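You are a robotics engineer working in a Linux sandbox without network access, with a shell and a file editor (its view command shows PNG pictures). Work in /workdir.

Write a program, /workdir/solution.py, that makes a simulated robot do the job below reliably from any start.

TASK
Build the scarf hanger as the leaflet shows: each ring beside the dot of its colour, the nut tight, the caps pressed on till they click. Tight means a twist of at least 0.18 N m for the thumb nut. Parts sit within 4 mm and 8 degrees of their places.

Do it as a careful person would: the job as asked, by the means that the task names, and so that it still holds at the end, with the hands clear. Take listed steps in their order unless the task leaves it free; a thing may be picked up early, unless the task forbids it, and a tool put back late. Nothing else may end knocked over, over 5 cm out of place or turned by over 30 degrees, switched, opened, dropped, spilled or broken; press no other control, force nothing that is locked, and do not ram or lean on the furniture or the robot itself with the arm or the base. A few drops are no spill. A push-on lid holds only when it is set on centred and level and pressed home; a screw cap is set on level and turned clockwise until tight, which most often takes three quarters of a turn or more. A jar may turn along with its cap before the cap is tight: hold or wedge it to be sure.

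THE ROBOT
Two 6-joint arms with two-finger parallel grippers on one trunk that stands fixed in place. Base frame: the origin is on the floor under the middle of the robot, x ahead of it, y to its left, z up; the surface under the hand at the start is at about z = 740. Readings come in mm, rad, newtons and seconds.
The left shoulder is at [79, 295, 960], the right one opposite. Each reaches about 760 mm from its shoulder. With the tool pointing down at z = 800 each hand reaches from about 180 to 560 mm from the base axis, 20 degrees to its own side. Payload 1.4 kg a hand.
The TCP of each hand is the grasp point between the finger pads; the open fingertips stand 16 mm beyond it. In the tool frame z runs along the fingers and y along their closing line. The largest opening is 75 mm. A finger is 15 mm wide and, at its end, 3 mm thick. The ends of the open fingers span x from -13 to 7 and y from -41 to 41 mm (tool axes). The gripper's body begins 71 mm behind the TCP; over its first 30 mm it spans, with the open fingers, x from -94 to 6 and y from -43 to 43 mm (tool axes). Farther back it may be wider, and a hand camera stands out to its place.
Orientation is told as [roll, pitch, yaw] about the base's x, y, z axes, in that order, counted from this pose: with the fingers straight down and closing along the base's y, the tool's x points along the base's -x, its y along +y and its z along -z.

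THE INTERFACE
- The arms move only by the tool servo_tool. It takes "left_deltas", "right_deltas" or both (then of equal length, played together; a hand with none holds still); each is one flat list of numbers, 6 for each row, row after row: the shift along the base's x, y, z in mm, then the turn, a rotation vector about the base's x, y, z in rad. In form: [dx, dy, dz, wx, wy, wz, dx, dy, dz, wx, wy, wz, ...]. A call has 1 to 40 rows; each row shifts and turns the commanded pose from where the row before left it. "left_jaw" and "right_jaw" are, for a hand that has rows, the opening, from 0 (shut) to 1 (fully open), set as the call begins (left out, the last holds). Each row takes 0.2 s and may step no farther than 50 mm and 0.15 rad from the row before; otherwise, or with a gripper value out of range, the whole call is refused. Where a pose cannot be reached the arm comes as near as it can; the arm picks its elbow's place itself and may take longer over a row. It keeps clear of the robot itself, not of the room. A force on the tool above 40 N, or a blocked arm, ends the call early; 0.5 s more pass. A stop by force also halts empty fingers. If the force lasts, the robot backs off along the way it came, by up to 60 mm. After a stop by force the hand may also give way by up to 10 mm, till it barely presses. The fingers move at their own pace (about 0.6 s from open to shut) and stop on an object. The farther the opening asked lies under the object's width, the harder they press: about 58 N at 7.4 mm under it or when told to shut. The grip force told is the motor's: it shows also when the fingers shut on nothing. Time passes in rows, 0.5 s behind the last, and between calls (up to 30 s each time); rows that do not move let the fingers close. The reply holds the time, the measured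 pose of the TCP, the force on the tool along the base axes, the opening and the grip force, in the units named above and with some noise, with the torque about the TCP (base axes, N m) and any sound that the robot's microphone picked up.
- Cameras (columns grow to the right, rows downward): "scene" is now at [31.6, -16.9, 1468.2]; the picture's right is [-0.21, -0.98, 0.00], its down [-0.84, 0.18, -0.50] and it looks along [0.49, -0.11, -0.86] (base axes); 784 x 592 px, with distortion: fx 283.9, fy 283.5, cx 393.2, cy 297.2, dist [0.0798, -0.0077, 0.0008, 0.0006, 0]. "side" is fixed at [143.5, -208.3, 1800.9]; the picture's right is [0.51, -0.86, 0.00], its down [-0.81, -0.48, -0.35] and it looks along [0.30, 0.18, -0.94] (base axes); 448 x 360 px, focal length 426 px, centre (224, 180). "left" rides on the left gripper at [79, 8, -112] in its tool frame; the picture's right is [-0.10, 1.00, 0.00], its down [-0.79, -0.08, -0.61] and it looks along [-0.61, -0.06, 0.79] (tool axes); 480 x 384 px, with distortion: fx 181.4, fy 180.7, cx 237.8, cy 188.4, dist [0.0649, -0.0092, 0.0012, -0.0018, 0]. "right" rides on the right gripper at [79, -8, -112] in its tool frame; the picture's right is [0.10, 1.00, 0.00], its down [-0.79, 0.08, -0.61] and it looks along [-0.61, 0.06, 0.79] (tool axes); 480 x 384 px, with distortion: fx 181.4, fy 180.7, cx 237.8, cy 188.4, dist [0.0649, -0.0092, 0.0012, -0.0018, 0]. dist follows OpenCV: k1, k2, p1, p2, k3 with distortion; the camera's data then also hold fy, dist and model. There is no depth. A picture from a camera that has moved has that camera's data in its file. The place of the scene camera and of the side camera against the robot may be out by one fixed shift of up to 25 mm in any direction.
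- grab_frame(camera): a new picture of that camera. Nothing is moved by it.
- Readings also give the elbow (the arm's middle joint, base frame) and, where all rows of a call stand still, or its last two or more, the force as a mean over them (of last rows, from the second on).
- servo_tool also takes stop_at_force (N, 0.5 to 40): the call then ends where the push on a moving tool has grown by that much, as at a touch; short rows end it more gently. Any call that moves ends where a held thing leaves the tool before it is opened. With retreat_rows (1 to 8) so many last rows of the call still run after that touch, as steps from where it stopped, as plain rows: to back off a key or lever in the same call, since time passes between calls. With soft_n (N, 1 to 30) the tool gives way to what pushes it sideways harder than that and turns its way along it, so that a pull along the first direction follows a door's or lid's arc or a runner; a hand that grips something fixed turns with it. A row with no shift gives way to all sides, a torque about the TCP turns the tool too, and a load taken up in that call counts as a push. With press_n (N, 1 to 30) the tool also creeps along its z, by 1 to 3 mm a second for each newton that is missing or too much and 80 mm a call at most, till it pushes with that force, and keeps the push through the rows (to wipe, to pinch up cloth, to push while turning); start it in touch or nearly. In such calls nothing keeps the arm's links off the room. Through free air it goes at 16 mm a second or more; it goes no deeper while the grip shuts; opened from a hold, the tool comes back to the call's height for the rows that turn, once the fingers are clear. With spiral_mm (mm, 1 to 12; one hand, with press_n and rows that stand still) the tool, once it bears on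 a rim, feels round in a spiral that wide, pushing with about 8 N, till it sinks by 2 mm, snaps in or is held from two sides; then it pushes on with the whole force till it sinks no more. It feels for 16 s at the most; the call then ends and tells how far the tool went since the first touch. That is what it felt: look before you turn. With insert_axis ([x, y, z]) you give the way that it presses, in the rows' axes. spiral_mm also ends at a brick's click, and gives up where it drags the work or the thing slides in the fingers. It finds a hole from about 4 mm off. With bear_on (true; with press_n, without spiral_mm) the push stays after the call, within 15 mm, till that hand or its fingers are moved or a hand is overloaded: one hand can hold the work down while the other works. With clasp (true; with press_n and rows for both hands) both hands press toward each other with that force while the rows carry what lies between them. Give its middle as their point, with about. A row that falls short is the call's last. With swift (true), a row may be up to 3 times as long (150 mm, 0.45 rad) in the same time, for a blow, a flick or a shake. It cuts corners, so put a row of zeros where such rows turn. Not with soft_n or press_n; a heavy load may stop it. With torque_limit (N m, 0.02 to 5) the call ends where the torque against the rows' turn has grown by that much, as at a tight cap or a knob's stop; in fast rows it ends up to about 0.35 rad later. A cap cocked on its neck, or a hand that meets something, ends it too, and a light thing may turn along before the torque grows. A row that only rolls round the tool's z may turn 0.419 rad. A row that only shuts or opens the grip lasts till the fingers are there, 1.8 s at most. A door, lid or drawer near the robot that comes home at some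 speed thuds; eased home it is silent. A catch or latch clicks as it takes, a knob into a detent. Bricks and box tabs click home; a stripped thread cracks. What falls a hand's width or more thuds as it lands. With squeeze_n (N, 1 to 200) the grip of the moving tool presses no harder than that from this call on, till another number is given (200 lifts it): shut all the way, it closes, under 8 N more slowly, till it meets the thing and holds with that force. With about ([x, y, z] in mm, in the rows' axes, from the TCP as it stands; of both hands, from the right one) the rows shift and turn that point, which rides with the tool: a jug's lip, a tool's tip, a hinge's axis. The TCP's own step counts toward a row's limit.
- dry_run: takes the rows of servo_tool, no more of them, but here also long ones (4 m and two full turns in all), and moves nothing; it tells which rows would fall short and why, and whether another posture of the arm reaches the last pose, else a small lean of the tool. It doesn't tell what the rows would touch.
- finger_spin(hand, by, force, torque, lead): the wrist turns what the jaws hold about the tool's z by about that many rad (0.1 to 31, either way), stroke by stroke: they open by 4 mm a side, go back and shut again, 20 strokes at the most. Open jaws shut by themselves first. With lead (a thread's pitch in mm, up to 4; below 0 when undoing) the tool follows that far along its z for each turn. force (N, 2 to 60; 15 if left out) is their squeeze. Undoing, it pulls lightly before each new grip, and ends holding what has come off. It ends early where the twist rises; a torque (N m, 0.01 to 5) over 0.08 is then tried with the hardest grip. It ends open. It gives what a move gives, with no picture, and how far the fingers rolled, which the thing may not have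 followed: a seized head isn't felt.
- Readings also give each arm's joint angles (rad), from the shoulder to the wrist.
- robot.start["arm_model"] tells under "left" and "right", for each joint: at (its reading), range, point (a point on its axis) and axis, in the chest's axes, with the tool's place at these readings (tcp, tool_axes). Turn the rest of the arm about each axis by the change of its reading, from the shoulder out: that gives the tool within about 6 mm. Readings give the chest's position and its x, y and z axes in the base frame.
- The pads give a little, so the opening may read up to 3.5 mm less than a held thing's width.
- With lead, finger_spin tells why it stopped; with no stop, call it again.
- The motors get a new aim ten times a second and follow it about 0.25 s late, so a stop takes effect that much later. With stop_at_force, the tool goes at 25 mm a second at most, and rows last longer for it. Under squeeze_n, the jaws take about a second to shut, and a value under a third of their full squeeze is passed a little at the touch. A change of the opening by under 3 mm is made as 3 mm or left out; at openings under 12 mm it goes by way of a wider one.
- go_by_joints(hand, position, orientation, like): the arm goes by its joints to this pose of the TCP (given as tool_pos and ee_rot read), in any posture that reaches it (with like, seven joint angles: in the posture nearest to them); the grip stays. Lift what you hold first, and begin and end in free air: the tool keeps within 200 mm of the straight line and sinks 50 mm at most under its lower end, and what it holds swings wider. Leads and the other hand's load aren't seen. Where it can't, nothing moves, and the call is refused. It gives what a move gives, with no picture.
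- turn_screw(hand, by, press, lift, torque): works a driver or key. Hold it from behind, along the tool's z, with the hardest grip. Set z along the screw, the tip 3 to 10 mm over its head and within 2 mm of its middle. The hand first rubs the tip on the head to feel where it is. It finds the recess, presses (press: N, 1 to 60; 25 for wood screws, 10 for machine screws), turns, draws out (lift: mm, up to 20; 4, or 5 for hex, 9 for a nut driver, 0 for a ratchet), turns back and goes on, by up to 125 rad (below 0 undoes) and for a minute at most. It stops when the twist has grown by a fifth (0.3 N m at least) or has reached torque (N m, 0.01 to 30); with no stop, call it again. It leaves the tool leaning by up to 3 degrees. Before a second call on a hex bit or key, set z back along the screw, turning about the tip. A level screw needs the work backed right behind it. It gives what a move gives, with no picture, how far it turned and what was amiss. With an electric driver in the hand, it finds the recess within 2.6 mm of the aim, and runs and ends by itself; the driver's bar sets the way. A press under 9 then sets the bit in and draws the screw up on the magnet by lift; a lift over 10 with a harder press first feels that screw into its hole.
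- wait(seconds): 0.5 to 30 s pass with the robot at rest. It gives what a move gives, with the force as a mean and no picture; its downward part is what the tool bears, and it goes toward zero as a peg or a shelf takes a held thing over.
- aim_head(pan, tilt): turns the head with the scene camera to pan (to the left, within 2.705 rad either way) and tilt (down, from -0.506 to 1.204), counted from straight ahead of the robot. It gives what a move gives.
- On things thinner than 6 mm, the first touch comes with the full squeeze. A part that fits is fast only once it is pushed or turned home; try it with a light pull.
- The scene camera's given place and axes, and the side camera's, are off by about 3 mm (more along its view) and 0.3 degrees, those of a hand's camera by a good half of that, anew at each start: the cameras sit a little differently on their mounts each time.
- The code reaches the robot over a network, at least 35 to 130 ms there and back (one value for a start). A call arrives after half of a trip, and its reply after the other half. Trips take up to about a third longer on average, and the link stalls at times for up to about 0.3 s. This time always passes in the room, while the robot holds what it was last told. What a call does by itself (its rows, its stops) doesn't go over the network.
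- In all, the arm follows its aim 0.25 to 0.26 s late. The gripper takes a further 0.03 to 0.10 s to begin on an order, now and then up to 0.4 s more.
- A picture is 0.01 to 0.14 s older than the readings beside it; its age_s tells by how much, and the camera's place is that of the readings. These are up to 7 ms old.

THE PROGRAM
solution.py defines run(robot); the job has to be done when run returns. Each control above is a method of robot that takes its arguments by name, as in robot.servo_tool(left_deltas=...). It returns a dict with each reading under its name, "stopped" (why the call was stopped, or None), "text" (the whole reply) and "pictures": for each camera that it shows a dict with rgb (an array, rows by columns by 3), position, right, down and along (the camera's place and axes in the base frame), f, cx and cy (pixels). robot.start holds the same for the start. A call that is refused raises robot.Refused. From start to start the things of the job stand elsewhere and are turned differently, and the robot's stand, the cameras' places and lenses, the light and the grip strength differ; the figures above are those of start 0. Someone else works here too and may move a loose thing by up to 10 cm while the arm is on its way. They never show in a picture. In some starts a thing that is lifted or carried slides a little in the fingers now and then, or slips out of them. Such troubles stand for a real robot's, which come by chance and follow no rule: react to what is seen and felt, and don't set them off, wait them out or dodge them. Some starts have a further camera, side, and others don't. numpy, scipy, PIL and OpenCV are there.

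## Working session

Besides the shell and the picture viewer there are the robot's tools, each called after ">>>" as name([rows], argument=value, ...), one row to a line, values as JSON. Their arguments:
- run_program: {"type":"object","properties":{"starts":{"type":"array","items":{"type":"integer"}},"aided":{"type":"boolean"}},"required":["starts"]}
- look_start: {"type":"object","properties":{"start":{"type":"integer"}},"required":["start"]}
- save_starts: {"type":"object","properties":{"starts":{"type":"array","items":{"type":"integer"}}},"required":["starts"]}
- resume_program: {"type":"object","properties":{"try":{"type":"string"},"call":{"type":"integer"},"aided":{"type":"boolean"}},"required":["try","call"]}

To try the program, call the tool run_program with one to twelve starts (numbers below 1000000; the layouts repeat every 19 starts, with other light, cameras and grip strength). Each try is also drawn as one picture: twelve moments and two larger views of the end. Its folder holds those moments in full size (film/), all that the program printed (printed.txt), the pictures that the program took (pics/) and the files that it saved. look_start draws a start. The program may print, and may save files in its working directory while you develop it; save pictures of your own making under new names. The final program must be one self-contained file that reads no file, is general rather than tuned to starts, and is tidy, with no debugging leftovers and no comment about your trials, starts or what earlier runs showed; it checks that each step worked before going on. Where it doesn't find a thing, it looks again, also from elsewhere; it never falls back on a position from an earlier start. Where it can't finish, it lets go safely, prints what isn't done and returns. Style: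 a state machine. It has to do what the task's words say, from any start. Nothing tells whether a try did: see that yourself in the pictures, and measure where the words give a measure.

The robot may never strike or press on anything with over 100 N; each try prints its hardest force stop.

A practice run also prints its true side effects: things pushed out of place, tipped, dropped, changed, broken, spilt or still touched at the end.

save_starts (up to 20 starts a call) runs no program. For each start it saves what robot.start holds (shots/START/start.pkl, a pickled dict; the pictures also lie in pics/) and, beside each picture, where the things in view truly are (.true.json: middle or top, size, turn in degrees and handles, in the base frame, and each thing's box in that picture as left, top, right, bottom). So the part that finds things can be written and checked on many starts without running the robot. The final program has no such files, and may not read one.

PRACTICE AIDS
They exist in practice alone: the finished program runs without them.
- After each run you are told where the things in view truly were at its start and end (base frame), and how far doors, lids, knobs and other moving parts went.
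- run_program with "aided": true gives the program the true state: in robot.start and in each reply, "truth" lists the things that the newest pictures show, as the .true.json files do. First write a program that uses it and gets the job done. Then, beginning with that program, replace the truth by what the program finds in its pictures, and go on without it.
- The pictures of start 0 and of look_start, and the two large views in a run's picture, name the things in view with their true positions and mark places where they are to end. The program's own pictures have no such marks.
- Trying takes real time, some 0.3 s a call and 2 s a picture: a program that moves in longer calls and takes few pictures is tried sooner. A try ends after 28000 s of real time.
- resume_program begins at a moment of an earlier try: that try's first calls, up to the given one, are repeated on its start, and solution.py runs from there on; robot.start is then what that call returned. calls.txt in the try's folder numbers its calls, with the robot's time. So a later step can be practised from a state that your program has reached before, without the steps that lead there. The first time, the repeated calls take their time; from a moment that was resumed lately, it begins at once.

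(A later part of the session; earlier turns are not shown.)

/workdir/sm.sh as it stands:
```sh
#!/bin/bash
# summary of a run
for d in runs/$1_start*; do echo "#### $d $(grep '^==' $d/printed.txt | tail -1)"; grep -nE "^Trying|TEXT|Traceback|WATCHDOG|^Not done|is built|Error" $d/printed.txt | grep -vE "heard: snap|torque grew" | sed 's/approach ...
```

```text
truly, at the start (base frame, mm): hanger bar middle [449.0, 6.0, 755.0], turned 94.0 degrees; hanger ring middle [525.0, -460.0, 746.0], turned -126.0 degrees; hanger ring middle [620.0, -332.0, 746.0], turned -174.0 degrees; hanger ring middle [398.0, -278.0, 746.0], turned -94.0 degrees; hanger ring middle [400.0, -435.0, 746.0], turned -149.0 degrees; hanger ring middle [507.0, -290.0, 746.0], turned -80.0 degrees; hanger hook middle [570.0, 365.0, 746.0], turned 129.0 degrees; clamp disc middle [539.0, -9.0, 744.0], turned 20.0 degrees; thumb nut middle [483.0, 251.0, 746.0], turned -88.0 degrees; ring cap middle [443.0, 236.0, 747.0], turned -10.0 degrees; ring cap middle [332.0, 219.0, 747.0], turned 14.0 degrees; ring cap middle [359.0, 365.0, 747.0], turned -162.0 degrees; ring cap middle [480.0, 336.0, 747.0], turned -101.0 degrees; ring cap middle [447.0, 414.0, 747.0], turned -175.0 degrees; leaflet middle [637.0, -8.0, 888.0], turned -89.0 degrees; red tape gun middle [224.0, 584.0, 769.0], turned 10.0 degrees
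truly, at the end (base frame, mm): hanger bar middle [413.0, 4.0, 755.0], turned 93.0 degrees; hanger ring middle [525.0, -460.0, 746.0], turned -126.0 degrees; hanger ring middle [620.0, -332.0, 746.0], turned -174.0 degrees; hanger ring middle [398.0, -278.0, 746.0], turned -94.0 degrees; hanger ring middle [400.0, -435.0, 746.0], turned -149.0 degrees; hanger ring middle [507.0, -290.0, 746.0], turned -80.0 degrees; hanger hook middle [353.0, 1.0, 746.0], turned 94.0 degrees; clamp disc middle [421.0, 23.0, 755.0], turned 16.0 degrees; thumb nut middle [483.0, 251.0, 746.0], turned -88.0 degrees; ring cap middle [443.0, 236.0, 747.0], turned -10.0 degrees; ring cap middle [332.0, 219.0, 747.0], turned 14.0 degrees; ring cap middle [359.0, 365.0, 747.0], turned -162.0 degrees; ring cap middle [480.0, 336.0, 747.0], turned -101.0 degrees; ring cap middle [447.0, 414.0, 747.0], turned -175.0 degrees; red tape gun middle [224.0, 584.0, 769.0], turned 10.0 degrees; rolled undercap middle [210.0, -625.0, 775.0], turned -90.0 degrees
 398s real 452
== 186 SURVEY 398s real 452
survey n169/0.71 p[428.61   2.82 738.84] r[-0.12  0.02 93.09] sw-0.04 ['cl', 'th', 'pi', 'or', 'gr', 'bl', 'pu', 'ca', 'ca', 'ca', 'ca', 'ca']
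== 187 PLAN 398s real 457
EXC 
Trying to choose the next step: no hand can bring the clamp disc to its place.
== 187 RECOVER 398s real 466
== 187 SURVEY 398s real 466
== 187 FINISH 398s real 466
Not done: clamp disc, thumb nut, pink ring, orange ring, green ring, blue ring, purple ring, cap, cap, cap, cap, cap.
--------------------------------------------------------------------------------------------------------------------------------------------------------------------------------------------------------------------------------------------------------------------------------------------------------------------------------------------------------------------------------------------------------------------------------------------------------------------------------------------------------------------------------------------------------------------------------------------------------------------------------------------------------------------------------------------------------------------------------------------------------------------------------------------------------------------------------------------------------------------------------------------------------------------------------------------------------------------------------------------------------------------------------------------------------------------------------------------------------------------------------------------------------------------------------------------------------------------------------------------------------------------------------------------------------------------------------------------------------------------------------------------------------------------------------------------------------------------------------------------------------------------------------------------------------------------------------------------------------------------------------------------------------------------------------------------------------------------------------------------------------------------------------------------------------------------------------------------------------------------------------------------------------------------------------------------------------------------------------------------------------------------------------------------------------------------------------

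start 85: the program ran to its end; ended at 688 s after 293 calls; force stops 0; side effects: none; picture: runs/036_start85/film.png
truly, at the start (base frame, mm): hanger bar middle [471.0, -59.0, 755.0], turned -93.0 degrees; hanger ring middle [545.0, -441.0, 746.0], turned 119.0 degrees; hanger ring middle [634.0, -306.0, 746.0], turned -101.0 degrees; hanger ring middle [356.0, -204.0, 746.0], turned -26.0 degrees; hanger ring middle [420.0, -455.0, 746.0], turned -99.0 degrees; hanger ring middle [420.0, -357.0, 746.0], turned -75.0 degrees; hanger hook middle [446.0, 355.0, 746.0], turned 72.0 degrees; clamp disc middle [577.0, 214.0, 744.0], turned -55.0 degrees; thumb nut middle [516.0, 188.0, 746.0], turned -161.0 degrees; ring cap middle [371.0, 91.0, 747.0], turned 109.0 degrees; ring cap middle [391.0, 183.0, 747.0], turned 80.0 degrees; ring cap middle [337.0, 247.0, 747.0], turned -8.0 degrees; ring cap middle [460.0, 214.0, 747.0], turned -113.0 degrees; ring cap middle [351.0, 348.0, 747.0], turned -15.0 degrees; lip balm middle [290.0, -675.0, 772.0], turned -90.0 degrees; rolled undercap middle [210.0, -675.0, 775.0], turned -90.0 degrees
truly, at the end (base frame, mm): hanger bar middle [318.0, -117.0, 755.0], turned -110.0 degrees; hanger ring middle [545.0, -441.0, 746.0], turned 119.0 degrees; hanger ring middle [634.0, -306.0, 746.0], turned -101.0 degrees; hanger ring middle [374.0, -300.0, 746.0], turned -72.0 degrees; hanger ring middle [420.0, -455.0, 746.0], turned -99.0 degrees; hanger ring middle [420.0, -357.0, 746.0], turned -75.0 degrees; hanger hook middle [375.0, -137.0, 746.0], turned -108.0 degrees; clamp disc middle [339.0, -44.0, 755.0], turned -59.0 degrees; thumb nut middle [516.0, 188.0, 746.0], turned -161.0 degrees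; ring cap middle [337.0, 160.0, 747.0], turned 111.0 degrees; ring cap middle [391.0, 183.0, 747.0], turned 80.0 degrees; ring cap middle [337.0, 247.0, 747.0], turned -8.0 degrees; ring cap middle [460.0, 214.0, 747.0], turned -113.0 degrees; ring cap middle [351.0, 348.0, 747.0], turned -15.0 degrees; red tape gun middle [224.0, 534.0, 769.0], turned 10.0 degrees; rolled undercap middle [210.0, -675.0, 775.0], turned -90.0 degrees
truly, parts that move: brown carton right wall turns from 90 (shut) to 0 (open) degrees: 2 at the start, 2 to 2 on the way, 2 at the end
l 582
== 292 SURVEY 617s real 582
survey n194/0.78 p[ 307.08 -126.82  739.36] r[   0.2    -0.19 -110.34] sw-0.05 ['cl', 'th', 'pi', 'or', 'gr', 'bl', 'pu', 'ca', 'ca', 'ca', 'ca', 'ca']
== 293 PLAN 617s real 586
EXC 
Trying to choose the next step: no hand can bring the clamp disc to its place.
== 293 RECOVER 617s real 594
== 293 SURVEY 617s real 594
== 293 FINISH 617s real 594
Not done: clamp disc, thumb nut, pink ring, orange ring, green ring, blue ring, purple ring, cap, cap, cap, cap, cap.
-----------------------------------------------------------------------------------------------------------------------------------------------------------------------------------------------------------------------------------------------------------------------------------------------------------------------------------------------------------------------------------------------------------------------------------------------------------------------------------------------------------------------------------------------------------------------------------------------------------------------------------------------------------------------------------------------------------------------------------------------------------------------------------------------------------------------------------------------------------------------------------------------------------------------------------------------------------------------------------------------------------------------------------------------------------------------------------------------------------------------------------------------------------------------------------------------------------------------------------------------------------------------------------------------------------------------------------------------------------------------------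---------------------------------------------------------------------------------------------------------------------------------------------------------------------------------------------------------------------------------------------------------------------------------------------------------------------------------------------------------------------------------------------------------------------------------------------------------------------------------------------------------------------------------------------------------------------------------------------------------------------------------------------------------------------------------------------------

start 86: the program ran to its end; ended at 369 s after 147 calls; force stops 0; side effects: none; picture: runs/036_start86/film.png
truly, at the start (base frame, mm): hanger bar middle [334.0, -24.0, 755.0], turned -81.0 degrees; hanger ring middle [511.0, -405.0, 746.0], turned -94.0 degrees; hanger ring middle [568.0, -303.0, 746.0], turned 114.0 degrees; hanger ring middle [342.0, -285.0, 746.0], turned -88.0 degrees; hanger ring middle [339.0, -429.0, 746.0], turned -15.0 degrees; hanger ring middle [455.0, -314.0, 746.0], turned -87.0 degrees; hanger hook middle [573.0, 327.0, 746.0], turned 125.0 degrees; clamp disc middle [470.0, 417.0, 744.0], turned -49.0 degrees; thumb nut middle [536.0, 237.0, 746.0], turned 165.0 degrees; ring cap middle [339.0, 266.0, 747.0], turned -72.0 degrees; ring cap middle [355.0, 221.0, 747.0], turned 98.0 degrees; ring cap middle [321.0, 308.0, 747.0], turned -54.0 degrees; ring cap middle [409.0, 384.0, 747.0], turned -38.0 degrees; ring cap middle [466.0, 353.0, 747.0], turned -103.0 degrees; red tape gun middle [174.0, 584.0, 769.0], turned 10.0 degrees;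 lip balm middle [240.0, -625.0, 772.0], turned -90.0 degrees
truly, at the end (base frame, mm): hanger bar middle [309.0, -25.0, 755.0], turned -90.0 degrees; hanger ring middle [511.0, -405.0, 746.0], turned -94.0 degrees; hanger ring middle [568.0, -303.0, 746.0], turned 114.0 degrees; hanger ring middle [342.0, -285.0, 746.0], turned -88.0 degrees; hanger ring middle [339.0, -429.0, 746.0], turned -15.0 degrees; hanger ring middle [455.0, -314.0, 746.0], turned -87.0 degrees; hanger hook middle [369.0, -26.0, 748.0], turned -90.0 degrees; clamp disc middle [326.0, 112.0, 752.0], turned -56.0 degrees; thumb nut middle [536.0, 237.0, 746.0], turned 165.0 degrees; ring cap middle [339.0, 266.0, 747.0], turned -72.0 degrees; ring cap middle [355.0, 221.0, 747.0], turned 98.0 degrees; ring cap middle [321.0, 308.0, 747.0], turned -54.0 degrees; ring cap middle [409.0, 384.0, 747.0], turned -38.0 degrees; ring cap middle [466.0, 353.0, 747.0], turned -103.0 degrees; red tape gun middle [174.0, 584.0, 769.0], turned 10.0 degrees; lip balm middle [240.0, -625.0, 772.0], turned -90.0 degrees
5s real 373
== 146 SURVEY 295s real 373
survey n214/0.81 p[313.1  -18.59 740.66] r[  0.16   0.01 -89.83] sw-0.09 ['cl', 'th', 'pi', 'or', 'gr', 'bl', 'pu', 'ca', 'ca', 'ca', 'ca', 'ca']
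== 147 PLAN 295s real 377
EXC 
Trying to choose the next step: no hand can bring the clamp disc to its place.
== 147 RECOVER 295s real 388
== 147 SURVEY 295s real 388
== 147 FINISH 295s real 388
Not done: clamp disc, thumb nut, pink ring, orange ring, green ring, blue ring, purple ring, cap, cap, cap, cap, cap.
--------------------------------------------------------------------------------------------------------------------------------------------------------------------------------------------------------------------------------------------------------------------------------------------------------------------------------------------------------------------------------------------------------------------------------------------------------------------------------------------------------------------------------------------------------------------------------------------------------------------------------------------------------------------------------------------------------------------------------------------------------------------------------------------------------------------------------------------------------------------------------------------------------------------------------------------------------------------------------------------------------------------------------------------------------------------------------------------------------------------------------------------------------------------------------------------------------------------------------------------------------------------------------------------------------------------------------------------------------------------------------------------------------------------------------------------------------------------------------------------------------------------------------------------------------------------------------------------------------------------------------------------------------------------------------------------------------------------------------------------------------------------------------------------------------------------------------------------------------------------------------------------------------------------------------------------------------------------------------------------------------------------------------------------------------------------------------

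start 89: the program ran to its end; ended at 1733 s after 848 calls; force stops 0; side effects: none; picture: runs/036_start89/film.png
truly, at the start (base frame, mm): hanger bar middle [452.0, -1.0, 755.0], turned -94.0 degrees; hanger ring middle [660.0, -362.0, 746.0], turned 95.0 degrees; hanger ring middle [676.0, -270.0, 746.0], turned -98.0 degrees; hanger ring middle [404.0, -306.0, 746.0], turned 3.0 degrees; hanger ring middle [476.0, -417.0, 746.0], turned 168.0 degrees; hanger ring middle [552.0, -280.0, 746.0], turned -29.0 degrees; hanger hook middle [494.0, 373.0, 746.0], turned -133.0 degrees; clamp disc middle [632.0, 249.0, 744.0], turned 172.0 degrees; thumb nut middle [537.0, 192.0, 746.0], turned -93.0 degrees; ring cap middle [372.0, 140.0, 747.0], turned 132.0 degrees; ring cap middle [482.0, 258.0, 747.0], turned 80.0 degrees; ring cap middle [386.0, 268.0, 747.0], turned 62.0 degrees; ring cap middle [531.0, 147.0, 747.0], turned -133.0 degrees; ring cap middle [407.0, 384.0, 747.0], turned 122.0 degrees; rolled undercap middle [260.0, -625.0, 775.0], turned -90.0 degrees; lip balm middle [340.0, -625.0, 772.0], turned -90.0 degrees
truly, at the end (base frame, mm): hanger bar middle [472.0, -74.0, 756.0], turned -92.0 degrees; hanger ring middle [421.0, 84.0, 746.0], turned -92.0 degrees; hanger ring middle [417.0, 7.0, 746.0], turned -93.0 degrees; hanger ring middle [415.0, -71.0, 746.0], turned -93.0 degrees; hanger ring middle [412.0, -150.0, 746.0], turned -92.0 degrees; hanger ring middle [409.0, -226.0, 746.0], turned -96.0 degrees; hanger hook middle [532.0, -76.0, 746.0], turned -92.0 degrees; clamp disc middle [489.0, -75.0, 756.0], turned 163.0 degrees; thumb nut middle [489.0, -75.0, 766.0], turned -128.0 degrees; ring cap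 middle [417.0, -29.0, 747.0], turned -17.0 degrees; ring cap middle [482.0, 258.0, 747.0], turned 80.0 degrees; ring cap middle [449.0, 5.0, 758.0], turned 66.0 degrees; ring cap middle [452.0, 83.0, 758.0], turned -130.0 degrees; ring cap middle [407.0, 383.0, 747.0], turned 121.0 degrees; perfume roller middle [180.0, -625.0, 774.0], turned -90.0 degrees; rolled undercap middle [260.0, -625.0, 775.0], turned -90.0 degrees
] r[  0.1    0.03 -92.04] sw-0.02 ['ca', 'ca']
== 825 PLAN 1693s real 1132
HOP cap left [ 0.    0.   -0.94 17.  ] 16.00 [407.55 394.98] [445.96 -60.43] True 1.85
== 825 PICK 1693s real 1132
pick cap n56/0.88 p[404.86 399.19 739.89] r[0.15 0.08 0.  ] sw-0.17 [-2.69  4.21 -0.11]
low [-2.88 -1.25] 2.96 -0.21
shut 4.16 15.80
grip n18/0.72 p[-84.66 559.92 739.85] r[ 0.02  0.01 54.07] sw0.11 [ 0.94 -0.08  0.04] 15.80
== 839 MOUNT 1715s real 1142
== 839 FINISH 1715s real 1142
Not done: cap, cap, cap.
--------------------------------------------------------------------------------------------------------------------------------------------------------------------------------------------------------------------------------------------------------------------------------------------------------------------------------------------------------------------------------------------------------------------------------------------------------------------------------------------------------------------------------------------------------------------------------------------------------------------------------------------------------------------------------------------------------------------------------------------------------------------------------------------------------------------------------------------------------------------------------------------------------------------------------------------------------------------------------------------------------------------------------------------------------------------------------------------------------------------------------------------------------------------------------------------------------------------------------------------------------------------------------------------------------------------------------------------------------------------------------------------------------------------------------------------------------------------------------------------------------------------------------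------------------------------------------------------------------------------------------------------------------------------------------------------------------------------------------------------------------------------------------------------------------------------------------------------------------------------------------------------------------------------------------------------------------------------------------------------------------------------------------------------------------------------------------------

start 92: the program ran to its end; ended at 1666 s after 602 calls; force stops 0; side effects: none; picture: runs/036_start92/film.png
truly, at the start (base frame, mm): hanger bar middle [450.0, -55.0, 755.0], turned -90.0 degrees; hanger ring middle [563.0, -456.0, 746.0], turned 179.0 degrees; hanger ring middle [643.0, -336.0, 746.0], turned -84.0 degrees; hanger ring middle [362.0, -335.0, 746.0], turned 161.0 degrees; hanger ring middle [423.0, -451.0, 746.0], turned 138.0 degrees; hanger ring middle [478.0, -339.0, 746.0], turned -114.0 degrees; hanger hook middle [577.0, 336.0, 746.0], turned -122.0 degrees; clamp disc middle [530.0, 69.0, 744.0], turned -137.0 degrees; thumb nut middle [542.0, 236.0, 746.0], turned 171.0 degrees; ring cap middle [415.0, 217.0, 747.0], turned 134.0 degrees; ring cap middle [420.0, 257.0, 747.0], turned -3.0 degrees; ring cap middle [334.0, 186.0, 747.0], turned 128.0 degrees; ring cap middle [481.0, 221.0, 747.0], turned 120.0 degrees; ring cap middle [405.0, 335.0, 747.0], turned -7.0 degrees; lip balm middle [290.0, -675.0, 772.0], turned -90.0 degrees; rolled undercap middle [210.0, -675.0, 775.0], turned -90.0 degrees
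truly, at the end (base frame, mm): hanger bar middle [412.0, -58.0, 756.0], turned -91.0 degrees; hanger ring middle [358.0, 100.0, 746.0], turned -91.0 degrees; hanger ring middle [417.0, -32.0, 772.0], turned -99.0 degrees; hanger ring middle [362.0, -335.0, 746.0], turned 161.0 degrees; hanger ring middle [423.0, -451.0, 746.0], turned 138.0 degrees; hanger ring middle [478.0, -339.0, 746.0], turned -114.0 degrees; hanger hook middle [472.0, -59.0, 746.0], turned -90.0 degrees; clamp disc middle [429.0, -59.0, 756.0], turned -171.0 degrees; thumb nut middle [429.0, -58.0, 766.0], turned 157.0 degrees; ring cap middle [415.0, 217.0, 747.0], turned 134.0 degrees; ring cap middle [420.0, 257.0, 747.0], turned -3.0 degrees; ring cap middle [334.0, 186.0, 747.0], turned 128.0 degrees; ring cap middle [428.0, 168.0, 747.0], turned 127.0 degrees; ring cap middle [405.0, 335.0, 747.0], turned -7.0 degrees; red tape gun middle [224.0, 534.0, 769.0], turned 10.0 degrees; rolled undercap middle [210.0, -675.0, 775.0], turned -90.0 degrees
truly, parts that move: brown carton right wall turns from 90 (shut) to 0 (open) degrees: 2 at the start, 2 to 2 on the way, 2 at the end
ge ring to its place.
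== 601 RECOVER 1602s real 1128
== 601 SURVEY 1602s real 1128
survey n157/0.77 p[419.49 -64.68 739.8 ] r[  0.13   0.03 -91.04] sw-0.08 ['or', 'gr', 'bl', 'pu', 'ca', 'ca', 'ca', 'ca', 'ca']
== 602 PLAN 1602s real 1133
EXC 
Trying to choose the next step: no hand can bring the orange ring to its place.
== 602 RECOVER 1602s real 1145
== 602 SURVEY 1602s real 1145
== 602 FINISH 1602s real 1145
Not done: orange ring, green ring, blue ring, purple ring, cap, cap, cap, cap, cap.
---------------------------------------------------------------------------------------------------------------------------------------------------------------------------------------------------------------------------------------------------------------------------------------------------------------------------------------------------------------------------------------------------------------------------------------------------------------------------------------------------------------------------------------------------------------------------------------------------------------------------------------------------------------------------------------------------------------------------------------------------------------------------------------------------------------------------------------------------------------------------------------------------------------------------------------------------------------------------------------------------------------------------------------------------------------------------------------------------------------------------------------------------------------------------------------------------------------------------------------------------------------------------------------------------------------------------------------------------------------------------------------------------------------------------------------------------------------------------------------------------------------------------------------------------------------------------------------------------------------------------------------------------------------------------------------------------------------------------------------------------------------------------------------------------------------------------------------------------------------------------------------------------------------------------------------------------------------------------------------------------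-----------------------------------------------------------------------------
```

```bash
cd /workdir && ls && wc -l src/* && ./sm.sh 036 6 200 | head -100
```

```text
bak
build.py
col2.py
colours.py
dev.py
devtail.py
ds.py
dump.py
ed.py
exp1.py
exp_base.py
exp_cal.py
final.py
fing.py
fit2.py
fit3.py
fit4.py
fitbar.py
kin.py
mont.py
montage.py
o001_bar.jpg
o002_bar.jpg
o003_bar.jpg
o004_bar.jpg
o005_bar.jpg
o006_bar.jpg
o007_bar.jpg
o008_bar.jpg
o009_bar.jpg
o010_bar.jpg
o011_bar.jpg
off.py
p1.py
pics
rp.py
runs
shots
shp0.py
shp1.py
shp2.py
sim.sh
sm.sh
solution.py
src
start0
t1.py
t10.py
t11.py
t12.py
t13.py
t14.py
t15.py
t16.py
t17.py
t18.py
t19.py
t2.py
t20.py
t21.py
t22.py
t23.py
t24.py
t25.py
t26.py
t3.py
t30.py
t31.py
t32.py
t33.py
t34.py
t35.py
t36.py
t37.py
t38.py
t39.py
t4.py
t40.py
t41.py
t42.py
t43.py
t44.py
t45.py
t46.py
t47.py
t48.py
t49.py
t5.py
t50.py
t51.py
t52.py
t53.py
t54.py
t55.py
t56.py
t57.py
t58.py
t59.py
t6.py
t60.py
t61.py
t62.py
t63.py
t64.py
t65.py
t66.py
t67.py
t68.py
t7.py
t7h.py
t8.py
t9.py
t_back.py
t_back2.py
t_cal.py
t_cal2.py
t_fric.py
t_layouts.py
t_search.py
t_sim.py
t_site.py
t_survey.py
tmp
x1.py
x2.py
x3.py
x4.py
x5.py
x6.py
x7.py
xa.py
xb.py
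xc.py
xd.py
   209 src/a_geom.py
   181 src/b_view.py
   257 src/c_things.py
   227 src/d_arm.py
   227 src/e_bench.py
   117 src/f_survey.py
   306 src/g_plan.py
   622 src/h_job.py
  2146 total
#### runs/036_start76 == 1097 FINISH 2629s real 1861
149:Trying to put the part on its pin: dropped.
320:Trying to turn the nut tight: the nut does not come down tight.
392:Trying to turn the nut tight: the nut does not come down tight.
516:Not done: thumb nut, pink ring, orange ring, green ring, blue ring, purple ring, cap, cap, cap, cap, cap.
#### runs/036_start77 == 353 FINISH 712s real 543
168:Trying to put the part on its pin: dropped.
179:Trying to take a part: the fingers did not close on the clamp disc.
190:Trying to take a part: the fingers did not close on the clamp disc.
209:Trying to take a part: the clamp disc is not where it was.
217:Trying to take a part: the clamp disc is not where it was.
273:Not done: clamp disc, thumb nut, pink ring, orange ring, green ring, blue ring, purple ring, cap, cap, cap, cap, cap.
#### runs/036_start78 == 795 FINISH 1556s real 1138
147:Trying to put the part on its pin: dropped.
201:Trying to put the part on its pin: the thumb nut has slid in the fingers.
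344:Trying to put the part on its pin: dropped.
597:Not done: cap, cap, cap.
#### runs/036_start80 == 713 FINISH 1450s real 1061
87:Trying to put the part on its pin: dropped.
263:Trying to put the part on its pin: dropped.
281:Trying to take a part: the orange ring is not where it was.
540:Not done: cap, cap, cap.
#### runs/036_start83 == 554 FINISH 1220s real 1075
194:Trying to put the part on its pin: dropped.
372:Trying to put the part on its pin: dropped.
399:Trying to look for a missing part with the hands' cameras: the green ring is nowhere to be seen.
415:Trying to choose the next step: no hand can bring the green ring to its place.
421:Trying to choose the next step: no hand can bring the green ring to its place.
467:Not done: green ring, blue ring, purple ring, cap, cap, cap, cap, cap.
#### runs/036_start84 == 187 FINISH 398s real 466
107:Trying to put the part on its pin: dropped.
117:Trying to choose the next step: no hand can bring the clamp disc to its place.
123:Trying to choose the next step: no hand can bring the clamp disc to its place.
175:Not done: clamp disc, thumb nut, pink ring, orange ring, green ring, blue ring, purple ring, cap, cap, cap, cap, cap.
#### runs/036_start85 == 293 FINISH 617s real 594
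174:Trying to put the part on its pin: dropped.
191:Trying to set the part down on the table: something lies under the clamp disc.
195:Trying to set the part down on the table: something lies under the clamp disc.
203:Trying to choose the next step: no hand can bring the clamp disc to its place.
209:Trying to choose the next step: no hand can bring the clamp disc to its place.
249:Not done: clamp disc, thumb nut, pink ring, orange ring, green ring, blue ring, purple ring, cap, cap, cap, cap, cap.
#### runs/036_start86 == 147 FINISH 295s real 388
85:Trying to put the part on its pin: dropped.
91:Trying to choose the next step: no hand can bring the clamp disc to its place.
97:Trying to choose the next step: no hand can bring the clamp disc to its place.
149:Not done: clamp disc, thumb nut, pink ring, orange ring, green ring, blue ring, purple ring, cap, cap, cap, cap, cap.
#### runs/036_start89 == 839 FINISH 1715s real 1142
120:Trying to put the part on its pin: dropped.
348:Trying to put the part on its pin: dropped.
574:Not done: cap, cap, cap.
#### runs/036_start92 == 602 FINISH 1602s real 1145
109:Trying to put the part on its pin: dropped.
292:Trying to put the part on its pin: dropped.
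315:Trying to take a part: the orange ring is not where it was.
342:Trying to look for a missing part with the hands' cameras: the orange ring is nowhere to be seen.
369:Trying to look for a missing part with the hands' cameras: the orange ring is nowhere to be seen.
414:Trying to choose the next step: no hand can bring the orange ring to its place.
```

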